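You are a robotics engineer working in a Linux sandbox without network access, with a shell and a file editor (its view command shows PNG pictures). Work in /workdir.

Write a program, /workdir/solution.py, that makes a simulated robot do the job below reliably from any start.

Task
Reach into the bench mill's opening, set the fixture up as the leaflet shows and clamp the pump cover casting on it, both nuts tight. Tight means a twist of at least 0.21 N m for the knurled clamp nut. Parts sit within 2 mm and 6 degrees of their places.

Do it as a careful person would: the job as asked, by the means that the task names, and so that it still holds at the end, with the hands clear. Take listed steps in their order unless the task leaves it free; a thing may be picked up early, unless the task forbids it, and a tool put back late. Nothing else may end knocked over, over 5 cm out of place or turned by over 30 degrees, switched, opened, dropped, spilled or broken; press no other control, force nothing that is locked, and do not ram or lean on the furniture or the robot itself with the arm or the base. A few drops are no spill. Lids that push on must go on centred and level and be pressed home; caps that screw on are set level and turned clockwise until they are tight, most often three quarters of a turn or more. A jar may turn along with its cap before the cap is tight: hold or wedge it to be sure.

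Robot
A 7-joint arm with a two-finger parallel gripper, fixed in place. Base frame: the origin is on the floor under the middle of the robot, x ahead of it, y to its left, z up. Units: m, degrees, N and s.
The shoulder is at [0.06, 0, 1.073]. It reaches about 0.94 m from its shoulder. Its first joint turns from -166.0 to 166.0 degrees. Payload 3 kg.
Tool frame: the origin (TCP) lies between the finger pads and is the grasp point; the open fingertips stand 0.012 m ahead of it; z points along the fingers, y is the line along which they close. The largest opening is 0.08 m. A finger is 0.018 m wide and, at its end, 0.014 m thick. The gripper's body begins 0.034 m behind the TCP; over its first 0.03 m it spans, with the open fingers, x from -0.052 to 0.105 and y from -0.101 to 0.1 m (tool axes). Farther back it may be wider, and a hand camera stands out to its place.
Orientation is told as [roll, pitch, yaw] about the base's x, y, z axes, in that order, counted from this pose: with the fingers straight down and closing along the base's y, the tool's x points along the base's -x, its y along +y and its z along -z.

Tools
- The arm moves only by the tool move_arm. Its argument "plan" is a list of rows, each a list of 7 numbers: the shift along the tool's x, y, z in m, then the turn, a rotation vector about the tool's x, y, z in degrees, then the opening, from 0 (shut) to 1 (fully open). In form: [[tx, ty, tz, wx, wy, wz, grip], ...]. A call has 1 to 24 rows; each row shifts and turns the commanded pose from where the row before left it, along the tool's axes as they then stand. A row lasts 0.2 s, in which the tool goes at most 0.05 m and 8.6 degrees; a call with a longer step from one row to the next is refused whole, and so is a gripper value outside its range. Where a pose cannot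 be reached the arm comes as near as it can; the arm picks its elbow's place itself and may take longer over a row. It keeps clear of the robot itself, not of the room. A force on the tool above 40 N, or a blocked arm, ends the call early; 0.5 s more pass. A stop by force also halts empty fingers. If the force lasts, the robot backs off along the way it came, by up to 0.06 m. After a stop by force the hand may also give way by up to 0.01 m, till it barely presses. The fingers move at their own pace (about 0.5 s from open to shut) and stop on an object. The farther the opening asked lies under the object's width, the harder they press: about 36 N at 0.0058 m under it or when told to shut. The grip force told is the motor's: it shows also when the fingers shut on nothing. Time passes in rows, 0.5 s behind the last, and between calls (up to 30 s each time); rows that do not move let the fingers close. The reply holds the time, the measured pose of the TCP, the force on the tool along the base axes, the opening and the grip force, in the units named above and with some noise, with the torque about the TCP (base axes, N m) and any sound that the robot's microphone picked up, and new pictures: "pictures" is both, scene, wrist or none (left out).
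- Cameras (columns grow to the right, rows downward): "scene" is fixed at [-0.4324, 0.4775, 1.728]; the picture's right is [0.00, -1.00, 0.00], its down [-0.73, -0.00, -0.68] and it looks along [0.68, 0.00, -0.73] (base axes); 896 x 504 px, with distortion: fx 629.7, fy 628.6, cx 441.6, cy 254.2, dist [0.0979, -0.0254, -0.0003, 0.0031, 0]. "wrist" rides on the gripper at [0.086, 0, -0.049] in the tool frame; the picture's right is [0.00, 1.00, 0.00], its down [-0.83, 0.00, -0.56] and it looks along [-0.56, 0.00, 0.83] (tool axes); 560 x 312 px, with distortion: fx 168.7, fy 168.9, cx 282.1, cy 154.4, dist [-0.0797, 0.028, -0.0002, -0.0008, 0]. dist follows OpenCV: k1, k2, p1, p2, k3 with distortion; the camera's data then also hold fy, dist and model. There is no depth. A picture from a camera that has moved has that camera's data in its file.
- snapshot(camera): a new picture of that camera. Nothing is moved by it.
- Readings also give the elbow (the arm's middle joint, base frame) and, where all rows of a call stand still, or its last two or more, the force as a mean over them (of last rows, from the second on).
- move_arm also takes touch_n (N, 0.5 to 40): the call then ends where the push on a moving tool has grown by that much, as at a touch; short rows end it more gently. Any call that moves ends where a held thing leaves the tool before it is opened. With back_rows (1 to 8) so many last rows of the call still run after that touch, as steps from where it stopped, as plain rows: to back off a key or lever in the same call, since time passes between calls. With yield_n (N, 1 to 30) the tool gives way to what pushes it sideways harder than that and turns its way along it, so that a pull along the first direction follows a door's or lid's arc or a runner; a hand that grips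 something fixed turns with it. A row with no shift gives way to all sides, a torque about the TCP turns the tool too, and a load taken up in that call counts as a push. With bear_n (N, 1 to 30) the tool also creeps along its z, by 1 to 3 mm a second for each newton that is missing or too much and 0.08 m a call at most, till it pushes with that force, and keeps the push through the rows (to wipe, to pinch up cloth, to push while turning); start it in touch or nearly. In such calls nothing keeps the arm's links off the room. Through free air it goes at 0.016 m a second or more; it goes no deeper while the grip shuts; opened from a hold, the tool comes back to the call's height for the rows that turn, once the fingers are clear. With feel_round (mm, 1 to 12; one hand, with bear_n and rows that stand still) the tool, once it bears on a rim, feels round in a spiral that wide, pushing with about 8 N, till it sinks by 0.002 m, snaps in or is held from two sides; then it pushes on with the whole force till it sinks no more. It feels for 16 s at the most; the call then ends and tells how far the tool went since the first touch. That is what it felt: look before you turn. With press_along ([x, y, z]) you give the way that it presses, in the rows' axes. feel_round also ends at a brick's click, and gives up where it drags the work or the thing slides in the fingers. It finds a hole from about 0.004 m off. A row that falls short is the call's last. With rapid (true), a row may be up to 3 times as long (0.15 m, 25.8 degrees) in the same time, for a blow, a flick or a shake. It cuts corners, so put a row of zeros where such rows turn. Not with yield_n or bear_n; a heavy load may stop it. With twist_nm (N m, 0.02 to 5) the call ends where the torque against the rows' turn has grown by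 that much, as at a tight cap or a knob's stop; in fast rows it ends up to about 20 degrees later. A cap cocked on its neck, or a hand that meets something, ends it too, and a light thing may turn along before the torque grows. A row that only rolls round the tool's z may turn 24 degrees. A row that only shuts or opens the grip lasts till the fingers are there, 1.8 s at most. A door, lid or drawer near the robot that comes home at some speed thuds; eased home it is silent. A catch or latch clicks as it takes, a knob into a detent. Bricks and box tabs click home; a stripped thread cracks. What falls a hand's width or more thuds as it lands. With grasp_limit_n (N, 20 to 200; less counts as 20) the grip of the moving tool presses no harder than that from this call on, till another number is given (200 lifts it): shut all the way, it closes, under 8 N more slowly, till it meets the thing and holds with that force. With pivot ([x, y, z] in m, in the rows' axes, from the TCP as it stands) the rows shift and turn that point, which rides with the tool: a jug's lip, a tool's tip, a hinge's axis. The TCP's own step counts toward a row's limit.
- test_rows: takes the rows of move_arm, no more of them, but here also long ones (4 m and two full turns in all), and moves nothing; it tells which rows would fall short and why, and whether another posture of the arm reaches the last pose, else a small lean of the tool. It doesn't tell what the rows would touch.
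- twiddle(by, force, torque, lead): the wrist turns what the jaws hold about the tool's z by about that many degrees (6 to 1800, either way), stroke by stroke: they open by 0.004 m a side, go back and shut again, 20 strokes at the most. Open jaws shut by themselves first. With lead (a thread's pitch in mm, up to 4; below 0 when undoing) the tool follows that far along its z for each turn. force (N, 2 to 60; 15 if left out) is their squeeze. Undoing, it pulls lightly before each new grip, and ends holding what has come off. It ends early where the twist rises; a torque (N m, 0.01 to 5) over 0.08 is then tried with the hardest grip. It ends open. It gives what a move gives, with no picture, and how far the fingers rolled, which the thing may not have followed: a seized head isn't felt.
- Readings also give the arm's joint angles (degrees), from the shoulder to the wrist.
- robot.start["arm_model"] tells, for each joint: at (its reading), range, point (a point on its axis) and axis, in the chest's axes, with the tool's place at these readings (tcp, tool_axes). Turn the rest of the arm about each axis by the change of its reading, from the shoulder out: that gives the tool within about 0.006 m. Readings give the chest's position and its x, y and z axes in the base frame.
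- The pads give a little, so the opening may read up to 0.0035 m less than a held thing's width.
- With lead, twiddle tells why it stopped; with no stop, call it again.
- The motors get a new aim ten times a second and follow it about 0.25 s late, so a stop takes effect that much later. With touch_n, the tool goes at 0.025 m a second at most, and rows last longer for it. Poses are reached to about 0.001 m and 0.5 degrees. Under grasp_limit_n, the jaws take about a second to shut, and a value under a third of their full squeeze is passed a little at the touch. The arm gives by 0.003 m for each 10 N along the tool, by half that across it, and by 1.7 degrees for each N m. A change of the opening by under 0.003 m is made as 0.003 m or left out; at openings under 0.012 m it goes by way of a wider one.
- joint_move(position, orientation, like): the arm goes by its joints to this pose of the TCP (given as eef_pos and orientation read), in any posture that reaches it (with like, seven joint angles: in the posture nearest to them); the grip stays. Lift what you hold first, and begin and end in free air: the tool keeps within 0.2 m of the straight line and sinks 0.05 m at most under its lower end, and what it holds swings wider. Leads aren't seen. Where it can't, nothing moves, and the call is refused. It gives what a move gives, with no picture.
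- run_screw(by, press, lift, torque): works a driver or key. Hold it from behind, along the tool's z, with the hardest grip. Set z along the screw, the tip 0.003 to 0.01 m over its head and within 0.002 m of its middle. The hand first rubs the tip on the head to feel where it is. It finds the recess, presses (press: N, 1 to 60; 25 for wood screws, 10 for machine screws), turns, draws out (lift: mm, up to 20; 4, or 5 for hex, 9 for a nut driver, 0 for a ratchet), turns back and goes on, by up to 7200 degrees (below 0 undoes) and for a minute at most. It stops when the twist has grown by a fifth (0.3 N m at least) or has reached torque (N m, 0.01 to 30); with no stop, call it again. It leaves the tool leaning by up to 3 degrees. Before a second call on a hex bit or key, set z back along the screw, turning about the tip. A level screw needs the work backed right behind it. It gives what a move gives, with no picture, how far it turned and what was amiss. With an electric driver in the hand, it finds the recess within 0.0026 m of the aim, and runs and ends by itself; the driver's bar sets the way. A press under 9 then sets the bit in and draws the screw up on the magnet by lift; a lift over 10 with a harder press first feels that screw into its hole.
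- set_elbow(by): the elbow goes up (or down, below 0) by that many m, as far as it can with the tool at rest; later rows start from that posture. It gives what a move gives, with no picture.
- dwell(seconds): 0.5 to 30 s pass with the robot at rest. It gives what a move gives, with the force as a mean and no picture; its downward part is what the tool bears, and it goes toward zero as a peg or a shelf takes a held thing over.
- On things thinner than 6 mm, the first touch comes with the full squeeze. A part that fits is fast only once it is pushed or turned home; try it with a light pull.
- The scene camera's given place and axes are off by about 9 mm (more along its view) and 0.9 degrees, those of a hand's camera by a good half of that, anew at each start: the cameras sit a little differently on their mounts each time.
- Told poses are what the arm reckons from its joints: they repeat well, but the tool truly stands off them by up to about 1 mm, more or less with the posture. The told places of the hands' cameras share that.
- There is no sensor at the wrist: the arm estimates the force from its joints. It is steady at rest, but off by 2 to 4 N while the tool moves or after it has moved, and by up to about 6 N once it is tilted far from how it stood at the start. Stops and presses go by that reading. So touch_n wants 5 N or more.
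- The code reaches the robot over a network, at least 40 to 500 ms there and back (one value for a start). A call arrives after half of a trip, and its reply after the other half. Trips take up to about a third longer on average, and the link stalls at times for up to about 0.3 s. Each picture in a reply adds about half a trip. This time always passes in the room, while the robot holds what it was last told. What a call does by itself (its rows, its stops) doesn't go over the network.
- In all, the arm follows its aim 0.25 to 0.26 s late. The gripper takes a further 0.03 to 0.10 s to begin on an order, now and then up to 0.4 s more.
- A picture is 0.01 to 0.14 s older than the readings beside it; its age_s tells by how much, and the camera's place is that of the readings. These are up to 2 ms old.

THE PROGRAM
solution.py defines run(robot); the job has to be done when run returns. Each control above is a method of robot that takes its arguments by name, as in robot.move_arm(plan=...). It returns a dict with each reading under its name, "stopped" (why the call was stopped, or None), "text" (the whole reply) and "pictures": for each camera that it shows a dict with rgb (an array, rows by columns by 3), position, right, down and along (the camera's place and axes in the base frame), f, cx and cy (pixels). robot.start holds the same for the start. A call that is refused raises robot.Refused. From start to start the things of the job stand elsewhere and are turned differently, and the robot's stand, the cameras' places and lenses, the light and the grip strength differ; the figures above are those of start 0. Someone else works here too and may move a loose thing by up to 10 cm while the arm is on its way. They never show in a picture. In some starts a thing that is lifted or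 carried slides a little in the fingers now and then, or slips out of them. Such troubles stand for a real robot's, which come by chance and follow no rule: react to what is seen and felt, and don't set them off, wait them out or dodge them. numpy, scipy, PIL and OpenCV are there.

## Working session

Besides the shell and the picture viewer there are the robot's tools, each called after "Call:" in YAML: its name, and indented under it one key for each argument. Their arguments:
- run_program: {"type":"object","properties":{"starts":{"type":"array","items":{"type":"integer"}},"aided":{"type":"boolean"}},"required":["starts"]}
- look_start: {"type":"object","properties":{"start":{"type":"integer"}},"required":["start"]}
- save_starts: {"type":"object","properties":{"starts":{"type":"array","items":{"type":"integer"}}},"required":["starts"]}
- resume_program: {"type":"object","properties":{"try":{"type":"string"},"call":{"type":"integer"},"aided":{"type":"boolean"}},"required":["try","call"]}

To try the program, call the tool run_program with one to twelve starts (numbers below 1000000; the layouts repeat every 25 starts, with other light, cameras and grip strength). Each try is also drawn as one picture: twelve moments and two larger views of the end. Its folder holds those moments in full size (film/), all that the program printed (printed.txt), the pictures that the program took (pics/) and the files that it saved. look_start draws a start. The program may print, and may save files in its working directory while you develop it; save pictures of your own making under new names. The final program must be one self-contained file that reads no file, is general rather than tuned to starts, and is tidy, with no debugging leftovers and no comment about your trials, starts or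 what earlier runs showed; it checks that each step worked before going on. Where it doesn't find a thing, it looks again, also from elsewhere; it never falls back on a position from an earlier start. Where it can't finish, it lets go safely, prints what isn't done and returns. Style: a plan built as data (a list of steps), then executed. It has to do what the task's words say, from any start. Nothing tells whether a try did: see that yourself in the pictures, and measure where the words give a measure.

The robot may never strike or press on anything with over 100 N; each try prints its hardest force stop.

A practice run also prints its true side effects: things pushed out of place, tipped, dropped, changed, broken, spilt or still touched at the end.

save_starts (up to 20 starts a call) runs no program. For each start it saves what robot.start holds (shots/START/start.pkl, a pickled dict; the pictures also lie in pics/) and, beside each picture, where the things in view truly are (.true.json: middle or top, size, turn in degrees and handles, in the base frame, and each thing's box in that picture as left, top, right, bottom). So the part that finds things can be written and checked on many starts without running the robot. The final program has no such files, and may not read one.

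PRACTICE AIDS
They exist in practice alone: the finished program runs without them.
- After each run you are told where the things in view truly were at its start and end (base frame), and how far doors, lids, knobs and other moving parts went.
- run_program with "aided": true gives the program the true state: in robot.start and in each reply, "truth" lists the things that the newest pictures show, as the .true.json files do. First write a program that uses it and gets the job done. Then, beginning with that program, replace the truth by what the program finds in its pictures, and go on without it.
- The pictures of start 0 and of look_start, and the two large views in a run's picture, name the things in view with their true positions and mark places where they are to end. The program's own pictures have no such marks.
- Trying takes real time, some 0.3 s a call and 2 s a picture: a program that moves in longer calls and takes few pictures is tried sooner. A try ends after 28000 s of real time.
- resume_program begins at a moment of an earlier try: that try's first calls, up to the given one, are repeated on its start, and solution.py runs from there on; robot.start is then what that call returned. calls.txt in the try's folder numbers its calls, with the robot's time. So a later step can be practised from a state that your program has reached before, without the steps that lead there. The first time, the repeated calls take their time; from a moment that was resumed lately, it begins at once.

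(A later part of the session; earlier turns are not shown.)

```bash
cd /workdir; ls dev dev/src; wc -l dev/src/*.py
```

```text
dev:
__pycache__
ba0.py
base.py
build.py
cal.py
coarse.py
ds.py
geo0.py
geo1.py
he4.pkl
he7.pkl
lay.py
lib.py
sheet.py
src
stations.pkl
t_cal.py
t_det.py
t_fit.py
t_geo.py
t_ik.py
t_near.py
t_pin.py
t_pin2.py
t_rect.py
t_shape.py
x_collect.py
x_shape.py

dev/src:
a_head.py
b_model.py
c_geom.py
d_arm.py
e_world.py
f_camera.py
g_shapes.py
g_vision.py
h_hand.py
   16 dev/src/a_head.py
   24 dev/src/b_model.py
  102 dev/src/c_geom.py
   85 dev/src/d_arm.py
  165 dev/src/e_world.py
  193 dev/src/f_camera.py
  108 dev/src/g_shapes.py
  249 dev/src/g_vision.py
  223 dev/src/h_hand.py
 1165 total
```

```bash
cd /workdir/dev/src; cat a_head.py b_model.py c_geom.py d_arm.py e_world.py
```

```text
"""Sets up the pump cover fixture in the bench mill and clamps the casting on it.

All poses are 4 x 4 matrices in the station frame: its origin is on the floor under
the point midway between the fixture's studs, x points into the mill, y to the left.
A part's own frame has its origin in the middle of its foot and z along its axis.
"""
from dataclasses import dataclass, field
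from functools import cached_property, lru_cache

import cv2
import numpy as np
from scipy import ndimage
from scipy.optimize import least_squares
from scipy.spatial import ConvexHull, cKDTree
from scipy.spatial.transform import Rotation

# ---------------------------------------------------------------- the station

BENCH_Z, BOARD_Z, LIP_Z, PLATE_Z, STUD_TOP = 0.730, 0.745, 0.785, 0.835, 0.889
BENCH_FRONT, BENCH_RIGHT = -0.257, -0.43
MILL_FRONT, MILL_SIDE, WALL = -0.155, 0.205, 0.010
MILL_LEVELS = [((MILL_FRONT, 0.5), MILL_SIDE, 0.762), ((-0.112, 0.3), 0.095, 0.79),
               ((-0.093, 0.075), 0.172, 0.81), ((-0.076, 0.06), 0.146, PLATE_Z)]
WALL_PROFILE = [(-0.155, 0.73), (-0.155, 0.80), (0.085, 0.86), (0.14, 0.97), (0.17, 1.2), (0.17, 1.6)]
LEAFLET_FOOT = [(0.205, 0.245), (0.105, 0.655)]
LEAFLET_RISE = (0.130, 0.032, 0.275)
PAD_HOLES = [(0.0, 0.051), (0.0, -0.051), (-0.045, 0.0)]
PIN_HOLES = [(-0.036, 0.036), (-0.036, -0.036)]
POST_HOLES = [(0.0, 0.116), (0.0, -0.116)]
STUDS = [(0.0, 0.086), (0.0, -0.086)]
RINGS = np.array([(x, y, PLATE_Z + 0.0007) for x, y in PAD_HOLES + PIN_HOLES + POST_HOLES])
RING_RADII = (0.0053, 0.011)
WASHER_PEGS = [(-0.0856, 0.03, 0.023), (-0.0856, -0.03, 0.023)]

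# ---------------------------------------------------------------- the robot

STRAIGHT_ELBOW = 28.0
FULL_OPENING = 0.08
FINGERTIP = 0.012

# ---------------------------------------------------------------- geometry

X, Y, Z = np.eye(3)
FINGERS_DOWN = np.diag([-1.0, 1.0, -1.0, 1.0])
SQUARE = np.array([(1, 1), (1, -1), (-1, -1), (-1, 1)])


class Trouble(Exception):
    """A step went wrong in a way that a fresh look may mend."""


class GiveUp(Exception):
    """The job cannot be finished."""


def unit(v):
    v = np.asarray(v, float)
    return v / np.maximum(np.linalg.norm(v, axis=-1, keepdims=True), 1e-12)


def shift(x, y=None, z=None):
    pose = np.eye(4)
    pose[:3, 3] = x if y is None else (x, y, z)
    return pose


def turn(axis, degrees):
    return twist(np.radians(degrees) * unit(axis))


def twist(rotvec):
    pose = np.eye(4)
    pose[:3, :3] = cv2.Rodrigues(np.asarray(rotvec, float))[0]
    return pose


def inverse(pose):
    out = np.eye(4)
    out[:3, :3] = pose[:3, :3].T
    out[:3, 3] = -pose[:3, :3].T @ pose[:3, 3]
    return out


def apply(pose, points):
    return np.asarray(points, float) @ pose[:3, :3].T + pose[:3, 3]


def rotvec_of(pose):
    return Rotation.from_matrix(pose[:3, :3]).as_rotvec()


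def angle_between(a, b):
    return float(np.degrees(np.arccos(np.clip(unit(a) @ unit(b), -1, 1))))


def lean_of(pose):
    """How far a part's axis leans from upright, in degrees."""
    return angle_between(pose[:3, 2], Z)


def heading_of(v):
    return float(np.degrees(np.arctan2(v[1], v[0])))


def gap_between(a, b):
    """Distance and angle from one pose to another."""
    step = inverse(a) @ b
    return np.linalg.norm(step[:3, 3]), np.degrees(np.linalg.norm(rotvec_of(step)))


def between(a, b, count):
    """Poses on the straight way from a (left out) to b."""
    spin = rotvec_of(inverse(a) @ b)
    return [shift((b[:3, 3] - a[:3, 3]) * k / count) @ a @ twist(spin * k / count)
            for k in range(1, count + 1)]


def hand_at(point, yaw=0.0, pitch=0.0):
    """Fingers down at a point; a positive pitch raises the hand camera's side."""
    return shift(point) @ turn(Z, yaw) @ turn(Y, pitch) @ FINGERS_DOWN


def circle(radius, z=0.0, count=24, centre=(0.0, 0.0)):
    a = np.arange(count) * 2 * np.pi / count
    return np.c_[centre[0] + radius * np.cos(a), centre[1] + radius * np.sin(a),
                 np.full(count, z)]


def along_path(corners, step, closed=False):
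    """Points at most a step apart along a polyline."""
    corners = np.asarray(corners, float)
    ends = np.roll(corners, -1, 0) if closed else corners[1:]
    runs = [np.linspace(a, b, int(np.linalg.norm(b - a) / step) + 1, endpoint=False)
            for a, b in zip(corners, ends)]
    return np.vstack(runs + ([] if closed else [corners[-1:]]))


def box_distance(points, centre, half):
    d = np.abs(points - centre) - half
    return np.sqrt((np.maximum(d, 0) ** 2).sum(-1)) + np.minimum(d.max(-1), 0)


# ---------------------------------------------------------------- the arm's model

class Arm:
    """Kinematics and a model of spheres for the links, from the robot's arm model."""

    def __init__(self, start):
        model = start["arm_model"]
        self.chest = shift(start["chest position"])
        self.chest[:3, :3] = np.array(start["chest axes"]).T
        self.zero = np.array(model["at"], float)
        self.low, self.high = np.array(model["range"], float).T
        self.points = np.array(model["point"], float)
        self.axes = unit(model["axis"])
        self.tool = shift(model["tcp"])
        self.tool[:3, :3] = Rotation.from_matrix(np.array(model["tool_axes"]).T).as_matrix()
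        self.base = np.eye(4)
        elbow, wrist, across = self.points[3], self.points[5], self.axes[5]
        spheres = [(3, elbow, 0.1), (4, wrist, 0.058), (4, wrist + 0.07 * across, 0.06)]
        spheres += [(3, elbow + (wrist - elbow) * k, 0.09) for k in (0.2, 0.4)]
        spheres += [(4, elbow + (wrist - elbow) * k + 0.05 * across, 0.065) for k in (0.6, 0.8)]
        spheres += [(5, apply(self.tool, [0, 0, -z]), 0.05) for z in (0.15, 0.18, 0.21, 0.24)]
        self.sphere_links, self.sphere_centres, self.radii = map(np.array, zip(*spheres))

    @property
    def shoulder(self):
        return apply(self.base @ self.chest, self.points[0])

    def links(self, joints):
        """For each posture, how each link has moved from the model's readings."""
        angles = np.radians(np.atleast_2d(joints) - self.zero)
        out = np.zeros((len(angles), 7, 4, 4))
        chain = self.base @ self.chest
        for j, (axis, point) in enumerate(zip(self.axes, self.points)):
            cross = np.cross(np.eye(3), axis)
            a = angles[:, j, None, None]
            step = np.tile(np.eye(4), (len(angles), 1, 1))
            step[:, :3, :3] += np.sin(a) * cross + (1 - np.cos(a)) * cross @ cross
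            step[:, :3, 3] = point - step[:, :3, :3] @ point
            out[:, j] = chain = chain @ step
        return out

    def tools(self, joints):
        return self.links(joints)[:, 6] @ self.tool

    def spheres(self, joints):
        links = self.links(joints)[:, self.sphere_links]
        return np.einsum("nsij,sj->nsi", links[..., :3, :3], self.sphere_centres) + links[..., :3, 3]

    def first_guess(self, poses):
        local = inverse(self.base @ self.chest) @ poses
        flange = local[:, :3, 3] - 0.15 * local[:, :3, 2] - self.points[0]
        swing = np.degrees(np.arctan2(flange[:, 1], flange[:, 0]))
        yaw = np.degrees(np.arctan2(-local[:, 0, 1], local[:, 1, 1]))
        middle = (self.low[6] + self.high[6]) / 2
        guess = np.tile([0.0, 20, 0, 120, 0, 45, 0], (len(poses), 1))
        guess[:, 0] = swing
        guess[:, 6] = (swing - yaw - middle + 180) % 360 - 180 + middle
        return guess

    def solve(self, poses, guess=None, rounds=40):
        """Elbow-up joint angles for tool poses, and each one's room to its joint limits."""
        poses = np.asarray(poses).reshape(-1, 4, 4)
        joints = self.first_guess(poses) if guess is None else np.tile(guess, (len(poses), 1))
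        weight = np.array([1, 1, 1, 0.3, 0.3, 0.3])
        for k in range(rounds + 1):
            links = self.links(joints)
            tool = links[:, 6] @ self.tool
            spin = Rotation.from_matrix(poses[:, :3, :3] @ tool[:, :3, :3].swapaxes(1, 2))
            error = np.c_[poses[:, :3, 3] - tool[:, :3, 3], spin.as_rotvec()] * weight
            if k == rounds:
                break
            axes = np.einsum("njab,jb->nja", links[..., :3, :3], self.axes)
            points = np.einsum("njab,jb->nja", links[..., :3, :3], self.points) + links[..., :3, 3]
            jacobian = np.dstack([np.cross(axes, tool[:, None, :3, 3] - points), axes]) * weight
            wish = np.radians(joints) * [0, 0, -0.5, 0, -0.1, 0, 0] * (k < rounds - 8)
            square = jacobian.swapaxes(1, 2) @ jacobian + 2e-4 * np.eye(6)
            rest = error - np.einsum("nja,nj->na", jacobian, wish)
            step = np.degrees(wish + (jacobian @ np.linalg.solve(square, rest[..., None]))[..., 0])
            step *= np.minimum(1, 15 / (np.abs(step).max(1, keepdims=True) + 1e-9))
            joints = np.clip(joints + step, self.low, self.high)
        room = np.minimum(joints - self.low, self.high - joints)
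        room[:, 3] = np.minimum(room[:, 3], joints[:, 3] - STRAIGHT_ELBOW)
        return joints, np.where(np.linalg.norm(error, axis=1) < 0.001, room.min(1), -1.0)


# ---------------------------------------------------------------- what is in the way

def hull_planes(corners):
    """Rows (normal, offset) of a convex solid, negative inside."""
    return np.unique(ConvexHull(corners).equations.round(7), axis=0)


class Solids:
    """Convex solids, each given by its planes."""

    def __init__(self, solids):
        self.each = list(solids)
        self.planes = np.vstack(self.each).astype(np.float32)
        self.firsts = np.cumsum([0] + [len(planes) for planes in self.each[:-1]])

    def heights(self, points):
        return self.planes[:, :3] @ np.float32(points).reshape(-1, 3).T + self.planes[:, 3:]

    def largest(self, values):
        return np.array([v.max(0) for v in np.split(values, self.firsts[1:])])

    def distance(self, points):
        """From points to the nearest solid; negative inside."""
        return self.largest(self.heights(points)).min(0).reshape(np.shape(points)[:-1])

    def hide(self, eye, points):
        """For each point, whether the straight line to it from the eye cuts a solid."""
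        near, far = self.heights(eye) + 0.0002, self.heights(points) + 0.0002
        crossing = near / np.where(near == far, 1e-9, near - far)
        enters = np.where(near > 0, np.where(far < 0, crossing, 2), 0)
        leaves = np.where((near <= 0) & (far > 0), crossing, 1)
        return (self.largest(enters) < -self.largest(-leaves)).any(0)


def moved_planes(planes, pose):
    return planes @ inverse(pose)


def box_corners(xs, ys, zs):
    return np.array([(x, y, z) for x in xs for y in ys for z in zs])


def box_edges(centre, half, step):
    corners = box_corners((-1, 1), (-1, 1), (-1, 1))
    pairs = [(a, b) for a in corners for b in corners if (b - a).sum() == 2 == abs(b - a).sum()]
    return np.vstack([along_path([centre + a * half, centre + b * half], step) for a, b in pairs])


def hand_boxes(opening):
    """The gripper as boxes (pose, half sizes) in the tool frame; the finger pads come first."""
    g = opening / 2
    spans = [((-0.009, 0.009), (s * g, s * (g + 0.0145)), (-0.007, FINGERTIP)) for s in (1, -1)]
    spans += [((-0.0105, 0.0105), (s * (g + a), s * (g + b)), zs) for s in (1, -1) for a, b, zs in
              [(0.009, 0.021, (-0.015, -0.006)), (0.012, 0.0265, (-0.036, -0.015))]]
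    spans += [((-0.021, 0.021), (-0.101, 0.101), (-0.055, -0.034)),
              ((-0.027, 0.027), (-0.104, 0.104), (-0.080, -0.055)),
              ((-0.032, 0.032), (-0.104, 0.104), (-0.115, -0.080)),
              ((-0.053, -0.020), (-0.018, 0.018), (-0.093, -0.0435)),
              ((-0.042, 0.042), (-0.090, 0.090), (-0.155, -0.115)),
              ((0.030, 0.075), (-0.007, 0.007), (-0.112, -0.080))]
    boxes = [(shift(np.mean(s, 1)), np.abs(np.diff(s)[:, 0]) / 2) for s in spans]
    return boxes + [(shift(0.099, 0, -0.074) @ turn(Y, -34), np.array([0.0135, 0.016, 0.016]))]


@lru_cache(maxsize=None)
def hand_points(opening):
    return np.unique(np.vstack([apply(pose, box_edges(0, half, 0.03))
                                for pose, half in hand_boxes(opening)]).round(5), axis=0)


class World:
    """The furniture as convex solids, the boards, and the parts as last seen."""

    def __init__(self):
        self.boards = []
        self.parts = []
        solids = [box_corners((BENCH_FRONT, 0.6), (-1.5, 0.9), (0.6, BENCH_Z)),
                  box_corners((0.5, 0.6), (-1.5, 1.5), (0.0, 2.0)),
                  box_corners((0.185, 0.5), (-0.41, -0.235), (BENCH_Z, 0.765))]
        self.fixed = [hull_planes(corners)
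                      for corners in solids + self.mill_solids() + [self.leaflet_solid()]]
        rims = [along_path([(x, s * y, z) for x, z in WALL_PROFILE[:5]], 0.006)
                for s in (1, -1) for y in (MILL_SIDE, MILL_SIDE - WALL)]
        rims.append(along_path([(MILL_FRONT, s * MILL_SIDE, LIP_Z) for s in (1, -1)], 0.006))
        rims += [circle(0.004, z, 6, xy) for xy in STUDS for z in np.arange(STUD_TOP, PLATE_Z, -0.006)]
        self.rims = np.vstack(rims)
        self.rebuild()

    @staticmethod
    def mill_solids():
        sides = (-MILL_SIDE, MILL_SIDE)
        solids = [box_corners(xs, (-y, y), (BENCH_Z, z)) for xs, y, z in MILL_LEVELS]
        solids += [box_corners((MILL_FRONT, MILL_FRONT + 0.006), sides, (BENCH_Z, LIP_Z)),
                   box_corners((0.17, 0.5), sides, (0.93, 1.6))]
        for s in (1, -1):
            for edge in (WALL_PROFILE[:3], WALL_PROFILE[2:5]):
                outline = edge + [(0.5, edge[-1][1]), (0.5, BENCH_Z), (edge[0][0], BENCH_Z)]
                solids.append(np.array([(x, s * y, z) for x, z in outline
                                        for y in (MILL_SIDE, MILL_SIDE - WALL)]))
        return solids

    @staticmethod
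    def leaflet_solid():
        foot = np.c_[LEAFLET_FOOT, [BENCH_Z] * 2] - 0.01 * X
        return np.vstack([foot, foot + LEAFLET_RISE, foot + np.multiply(LEAFLET_RISE, (2, 2, 0))])

    def rebuild(self):
        """Takes in the boards' present poses."""
        self.solids = Solids(self.fixed + [board.planes()[0] for board in self.boards])
        self.pegs = [apply(board.pose, peg) for board in self.boards if board.shape is LEFT_BOARD
                     for peg in WASHER_PEGS]
        self.edges = np.vstack([self.rims] + [board.points() for board in self.boards]
                               + [peg + circle(0.004, 0.004, 6) for peg in self.pegs])

    def distance(self, points):
        return self.solids.distance(points)

    def floor_under(self, points):
        """Height of the level surface under each point."""
        x, y = np.moveaxis(np.asarray(points)[..., :2], -1, 0)
        z = np.full(x.shape, BENCH_Z)
        for board in self.boards:
            z[board.distance(np.stack([x, y, np.full(x.shape, BOARD_Z - 0.005)], -1)) < 0] = BOARD_Z
        for xs, half_width, height in MILL_LEVELS:
            z[(x > xs[0]) & (x < xs[1]) & (np.abs(y) < half_width)] = height
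        return z

    def cloud(self, without=()):
        return np.vstack([self.edges] + [p.points() for p in self.parts if p not in without])

    def hand_room(self, poses, opening, without=(), reach=0.03):
        """For each tool pose, the gripper's distance from everything, capped at reach."""
        poses = np.asarray(poses).reshape(-1, 4, 4)
        own = hand_points(round(opening, 3))
        room = self.distance(own @ poses[:, :3, :3].swapaxes(1, 2) + poses[:, None, :3, 3]).min(1)
        room = np.minimum(room, reach)
        cloud = self.cloud(without)
        for k in np.flatnonzero(room > 0):
            room[k] = min(room[k], hand_distance(apply(inverse(poses[k]), cloud), opening, reach))
        return room

    def part_room(self, part, poses, without=()):
        """For each pose of a part, its distance from the furniture and the other parts."""
        poses = np.asarray(poses).reshape(-1, 4, 4)
        points = part.shape.points @ poses[:, :3, :3].swapaxes(1, 2) + poses[:, None, :3, 3]
        others = cKDTree(self.cloud((part, *without))).query(points, distance_upper_bound=0.05)[0]
        return np.minimum(self.distance(points), others - 0.002).min(1)


@lru_cache(maxsize=None)
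def stacked_hand_boxes(opening):
    poses, halves = zip(*hand_boxes(opening))
    return np.array([inverse(p) for p in poses]), np.array(halves)[:, None]


def hand_distance(points, opening, reach, first_box=0):
    """Least distance from points in the tool frame to the gripper."""
    near = points[box_distance(points, (0.034, 0, -0.072), (0.088, 0.104, 0.084)) < reach]
    if not len(near):
        return reach
    frames, halves = (a[first_box:] for a in stacked_hand_boxes(round(opening, 3)))
    local = near @ frames[:, :3, :3].swapaxes(1, 2) + frames[:, None, :3, 3]
    return min(reach, box_distance(local, 0, halves).min())
```

```bash
cd /workdir/dev/src; cat f_camera.py g_shapes.py
```

```text
# ---------------------------------------------------------------- pictures and the fixture plate

def read(image, pixels, quality=cv2.INTER_LINEAR):
    pixels = np.float32(pixels)
    return cv2.remap(image, pixels[..., 0], pixels[..., 1], quality)


def ramp(values, zero, one):
    return np.float32(np.clip((values - zero) / (one - zero), 0, 1))


class View:
    """A picture and its camera, whose pose follows the rig's calibration."""

    def __init__(self, picture, rig, on_hand=True):
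        self.rgb = np.asarray(picture["rgb"], np.float32)
        self.size = np.array(self.rgb.shape[1::-1])
        self.focal = np.array([picture["f"], picture.get("fy", picture["f"])])
        self.centre = np.array([picture["cx"], picture["cy"]])
        self.dist = np.array(picture.get("dist", np.zeros(5)), float)
        axes = np.array([picture["right"], picture["down"], picture["along"]]).T
        self.told = shift(picture["position"])
        self.told[:3, :3] = Rotation.from_matrix(axes).as_matrix()
        self.rig, self.on_hand = rig, on_hand
        self.opening = FULL_OPENING

    @property
    def pose(self):
        return self.rig.base @ self.told @ (self.rig.camera_error if self.on_hand else np.eye(4))

    @property
    def eye(self):
        return self.pose[:3, 3]

    @property
    def tool(self):
        return self.rig.base @ self.told @ inverse(self.rig.told_mount)

    def project(self, points, pose=None):
        pose = self.pose if pose is None else pose
        local = (np.asarray(points, float) - pose[:3, 3]) @ pose[:3, :3]
        flat = local[..., :2] / np.maximum(local[..., 2:], 1e-4)
        x, y = flat[..., 0], flat[..., 1]
        k1, k2, p1, p2 = self.dist[:4]
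        r2 = np.minimum(x * x + y * y, 6.0 if self.on_hand else 1.5)
        radial = 1 + k1 * r2 + k2 * r2 * r2
        bent = np.stack([x * radial + 2 * p1 * x * y + p2 * (r2 + 2 * x * x),
                         y * radial + 2 * p2 * x * y + p1 * (r2 + 2 * y * y)], -1)
        return bent * self.focal + self.centre

    def rays(self, pixels):
        matrix = np.diag([*self.focal, 1.0])
        matrix[:2, 2] = self.centre
        flat = cv2.undistortPointsIter(np.asarray(pixels, float).reshape(-1, 1, 2), matrix,
                                       self.dist, None, None, (3, 40, 1e-8))[:, 0]
        return unit(np.c_[flat, np.ones(len(flat))] @ self.pose[:3, :3].T)

    def on_level(self, pixels, z):
        rays = self.rays(pixels)
        return self.eye + rays * ((z - self.eye[2]) / np.minimum(rays[:, 2:], -1e-6))

    def sample(self, image, points, quality=cv2.INTER_LINEAR):
        return read(image, self.project(points), quality)

    def frames(self, points, border=4):
        """Whether points fall within the picture."""
        pixels = self.project(points)
        ahead = unit(points - self.eye) @ self.pose[:3, 2] > 0.4
        return ahead & ((pixels > border) & (pixels < self.size - border)).all(-1)

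    @cached_property
    def hand(self):
        """The planes of the gripper's boxes, grown a little, as they stood for this picture."""
        return [moved_planes(np.c_[np.vstack([np.eye(3), -np.eye(3)]), -np.tile(half + grown, 2)],
                             self.tool @ pose)
                for (pose, half), grown in zip(hand_boxes(self.opening), [0.001] * 2 + [0.003] * 6)]

    @cached_property
    def slopes(self):
        """Colour gradients along columns and rows, in units of what stands out of the grain."""
        smooth = cv2.GaussianBlur(np.sqrt(self.rgb + 10), (0, 0), 0.6)
        slopes = np.array([cv2.Scharr(smooth, -1, *order) for order in ((1, 0), (0, 1))])
        return slopes / (3 * np.median(np.sqrt((slopes ** 2).sum((0, 3)))))

    @cached_property
    def inks(self):
        """For each colour of part, how well every pixel fits it, from 0 to 1."""
        colour = np.log(cv2.GaussianBlur(self.rgb, (0, 0), 0.8) + 12) - self.rig.bench_colour
        red, blue = colour[..., 0] - colour[..., 1], colour[..., 2] - colour[..., 1]
        light = colour.mean(2)
        neutral = ramp(blue, 0.03, 0.08) * ramp(red, 0.35, 0.2)
        x, y = self.slopes
        xx, xy, yy = (cv2.GaussianBlur(p.sum(2), (0, 0), 2.5) for p in (x * x, x * y, y * y))
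        corners = (xx + yy) / 2 - 1.1 * np.hypot((xx - yy) / 2, xy)
        return {"brass": ramp(blue, -0.15, -0.4), "red": ramp(red, 0.4, 0.7),
                "black": np.maximum(neutral * ramp(light, 0.2, -0.3), ramp(light, -1.0, -1.4)),
                "grey": neutral * ramp(light, -1.2, -0.7),
                "white": ramp(red, 0.03, 0.06) * ramp(blue, -0.02, 0.01) * ramp(light, -0.3, 0.1),
                "steel": ramp(np.sqrt(np.maximum(corners, 0)), 0.25, 1.0)}


@dataclass
class Rig:
    """Where the robot's base stands in the station, and how the hand camera truly sits."""
    told_mount: np.ndarray
    base: np.ndarray = field(default_factory=lambda: np.eye(4))
    camera_error: np.ndarray = field(default_factory=lambda: np.eye(4))
    bench_colour: np.ndarray = None

    @property
    def mount(self):
        return self.told_mount @ self.camera_error


def level_grid(xs, ys, z):
    x, y = np.meshgrid(xs, ys, indexing="ij")
    return np.stack([x, y, np.full_like(x, z)], -1)


def find_plate(view, step=0.002):
    """How many of the plate's seven painted rings match at best, and the plate's pose."""
    grid = level_grid(np.arange(-1.0, 1.1, step), np.arange(-1.0, 1.0, step), PLATE_Z)
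    grid[..., :2] += view.rig.base[:2, 3]
    image = np.log(view.sample(view.rgb, grid) + 25)
    radius = np.hypot(*np.meshgrid(*[np.arange(-8, 9) * step] * 2))
    paint, around = (radius > 0.0055) & (radius < 0.0105), (radius > 0.0125) & (radius < 0.0165)
    kernel = np.float32(paint / paint.sum() - around / around.sum())
    red, green, blue = cv2.split(cv2.filter2D(image, -1, kernel))
    rings = [np.minimum(red, (red + green) / 2 - blue), np.minimum(np.minimum(red, green), blue),
             np.minimum(red, red - green)]
    rings = [cv2.dilate(np.clip(r / 0.35, -0.3, 1), np.ones((3, 3))) for r in rings]
    maps = [rings[0]] * 3 + [rings[1]] * 2 + [rings[2]] * 2
    seeds = np.argwhere((rings[0] > 0.5) & (red > 0.1))
    best = 0.0, np.eye(4)
    for yaw in np.arange(-180, 180, 1.5) if len(seeds) else ():
        offsets = np.round(apply(turn(Z, yaw), RINGS)[:, :2] / step).astype(int)
        for first in offsets[:3]:
            cells = np.clip(seeds[:, None] + offsets - first, 0, np.array(grid.shape[:2]) - 1)
            scores = sum(m[cells[:, k, 0], cells[:, k, 1]] for k, m in enumerate(maps))
            if scores.max() > best[0]:
                place = grid[0, 0, :2] + (seeds[scores.argmax()] - first) * step
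                best = scores.max(), shift(*place, 0) @ turn(Z, yaw)
    return best


def peak(scores):
    """The best cell of a score map to a fraction of a cell, or None on the map's border."""
    i, j = np.unravel_index(scores.argmax(), scores.shape)
    if not (0 < i < scores.shape[0] - 1 and 0 < j < scores.shape[1] - 1):
        return None
    rows = scores[i - 1:i + 2, j], scores[i, j - 1:j + 2]
    return np.array([i, j]) + [(a - c) / min(2 * (a + c - 2 * b), -1e-9) for a, b, c in rows]


def find_ring(view, expected, search, step=0.00025):
    """The middle of the painted ring near a point of the plate, or None."""
    half, spare = int(0.015 / step), int(search / step)
    offsets = np.arange(-half - spare, half + spare + 1) * step
    grid = level_grid(offsets, offsets, 0.0)
    patch = view.sample(np.ascontiguousarray(view.rgb[..., 0]), grid + expected, cv2.INTER_CUBIC)
    radius = np.linalg.norm(grid[spare:-spare, spare:-spare], axis=-1)
    ring = cv2.GaussianBlur(np.float32((radius > RING_RADII[0]) & (radius < RING_RADII[1])), (0, 0), 2)
    scores = cv2.matchTemplate(patch, ring, cv2.TM_CCOEFF_NORMED)
    cell = peak(scores)
    if cell is None or scores.max() < 0.8:
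        return None
    return expected + np.r_[(cell - spare) * step, 0]


def calibrate(rig, views, searches=(0.014, 0.005, 0.002)):
    """Fits the base's place and the camera's mounting to the rings; gives rings used and error."""
    for search in searches:
        found = [(view, ring, find_ring(view, ring, search)) for view in views for ring in RINGS]
        seen = [(view, ring, view.project(at)) for view, ring, at in found if at is not None]
        if len(seen) < 3 * len(views):
            return len(seen), np.inf
        base = rig.base

        def adjust(x):
            rig.base = shift(*x[:2], 0) @ twist(x[2] * Z) @ base
            rig.camera_error = shift(x[3:6]) @ twist(x[6:9])

        def misses(x):
            adjust(x)
            pixels = [view.project(ring) - pixel for view, ring, pixel in seen]
            return np.r_[np.concatenate(pixels), 30 * x[3:6], 15 * x[6:9]]

        start = np.r_[0, 0, 0, rig.camera_error[:3, 3], rotvec_of(rig.camera_error)]
        fit = least_squares(misses, start, loss="soft_l1", f_scale=0.3, x_scale=0.01)
        adjust(fit.x)
    return len(seen), float(np.median(np.abs(fit.fun)))


# ---------------------------------------------------------------- the parts' shapes

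def drum(*profile):
    """A convex solid of revolution through rings given as (radius, height) in mm."""
    return np.vstack([circle(radius / 1000, z / 1000, 32) for radius, z in profile])


def slab(outline, thickness):
    """A convex prism on an outline given in mm."""
    return np.array([(x, y, z) for x, y in outline for z in (0, thickness)]) / 1000


def lump_edges(corners, step):
    """Rows (middle, span, one face's normal, the other's) for short pieces of a solid's edges."""
    hull, rows = ConvexHull(corners), []
    for face, others in enumerate(hull.neighbors):
        for k, other in enumerate(others):
            normals = hull.equations[[face, other], :3]
            if other > face and normals[0] @ normals[1] < 0.9999:
                a, b = corners[np.delete(hull.simplices[face], k)]
                count = int(np.linalg.norm(b - a) / step) + 1
                rows += [(a + (b - a) * (n + 0.5) / count, (b - a) / count, *normals)
                         for n in range(count)]
    return np.array(rows)


def hole_edges(x, y, z, radius):
    """Rows like those of lump_edges for the mouth of a hole in a level face."""
    rim = circle(radius, z, 20, (x, y))
    normal = np.tile(Z if z else -Z, (20, 1))
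    return np.stack([rim, (np.roll(rim, 1, 0) - np.roll(rim, -1, 0)) / 2, normal, normal], 1)


class Shape:
    """A part as convex lumps, of which the first `painted` ones show its colour.

    Grips are the stretches (bottom, top, width) that the fingers may take; holes are
    (x, y, z, radius); both are given in mm.
    """

    def __init__(self, name, colour, lumps, grips=(), holes=(), painted=2, spins=True):
        self.name, self.colour, self.lumps, self.spins = name, colour, lumps, spins
        self.grips = np.array(grips) / 1000
        self.holes = np.reshape(holes, (-1, 4)) / 1000
        self.corners = np.vstack(lumps)
        self.height = self.corners[:, 2].max()
        self.middle = np.array([0, 0, self.height / 2])
        self.reach = np.linalg.norm(self.corners - self.middle, axis=1).max()
        self.solids = Solids(hull_planes(lump) for lump in lumps)
        self.painted = Solids(self.solids.each[:painted]) if painted else None
        pieces = [lump_edges(lump, max(0.002, self.reach / 20)) for lump in lumps]
        self.edges = np.vstack(pieces + [hole_edges(*hole) for hole in self.holes])
        order = np.arange(len(self.edges))
        self.edge_painted = order < sum(map(len, pieces[:painted]))
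        self.edge_sharp = ((self.edges[:, 2] * self.edges[:, 3]).sum(1) < 0.7) | (
            order >= sum(map(len, pieces)))
        cells = np.round(self.edges[:, 0] / 0.004)
        self.points = self.edges[np.unique(cells, axis=0, return_index=True)[1], 0]


SPIGOT = drum((5, 0), (5, 10))
PAD = Shape("brass rest pad", "brass", [SPIGOT, drum((8, 10), (8, 24))], grips=[(10, 24, 16)])
PIN = Shape("locating pin", "steel",
            [SPIGOT, drum((7, 10), (7, 22)), drum((4.6, 22), (4.6, 37), (3, 41))],
            grips=[(10, 22, 14), (22, 37, 9.3)], painted=0)
POST = Shape("heel post", "red",
             [drum((9, 10), (9, 32)), SPIGOT, drum((3.5, 32), (3.5, 39), (2.5, 41))],
             grips=[(10, 32, 18)], painted=1)
NUT = Shape("knurled clamp nut", "brass", [drum((8.2, 0), (8.2, 7)), drum((15, 7), (15, 19))],
            grips=[(7, 19, 30)], holes=[(0, 0, 0, 4.2), (0, 0, 19, 4.2)])
WASHER = Shape("thick washer", "steel", [drum((11.5, 0), (11.5, 5))],
               grips=[(0, 5, 23)], holes=[(0, 0, 5, 4.5)], painted=0)
CLAMP = Shape("strap clamp", "black",
              [slab([(-41, -12), (30.4, -12), (41, -8.2), (41, 8.2), (30.4, 12), (-41, 12)], 12)],
              grips=[(0, 12, 24)], holes=[(-29, 0, 0, 4), (-29, 0, 12, 4)], spins=False)
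CASTING = Shape("pump cover casting", "grey",
                [slab([(-16.3, -64), (-42.5, -44.2), (-50.6, 0), (-42.7, 44), (-20.8, 62.1),
                       (19.4, 64), (35.1, 50.4), (46.2, 12.7), (39.5, -39.1), (20.8, -64.2)], 8),
                 drum((21, 8), (21, 30))],
                grips=[(15, 30, 42)], spins=False,
                holes=[(-28.5, 36, 8, 5.1), (-28.5, -36, 8, 5.1), (0, 0, 30, 12.8)])
LEFT_BOARD = Shape("parts board", "white", [slab(SQUARE * (125, 75), 15)], spins=False)
RIGHT_BOARD = Shape("parts board", "white", [slab(SQUARE * (75, 75), 15)], spins=False)
KIT = {CASTING: 1, CLAMP: 2, NUT: 2, POST: 2, PAD: 3, WASHER: 2, PIN: 2}


@dataclass(eq=False)
class Part:
    shape: Shape
    pose: np.ndarray
    score: float = 0.0
    level: bool = False
    fitted: bool = False

    @property
    def middle(self):
        return apply(self.pose, self.shape.middle)

    def points(self):
        return apply(self.pose, self.shape.points)

    def distance(self, points):
        return self.shape.solids.distance(apply(inverse(self.pose), points))

    def planes(self):
        return [moved_planes(planes, self.pose) for planes in self.shape.solids.each]
```

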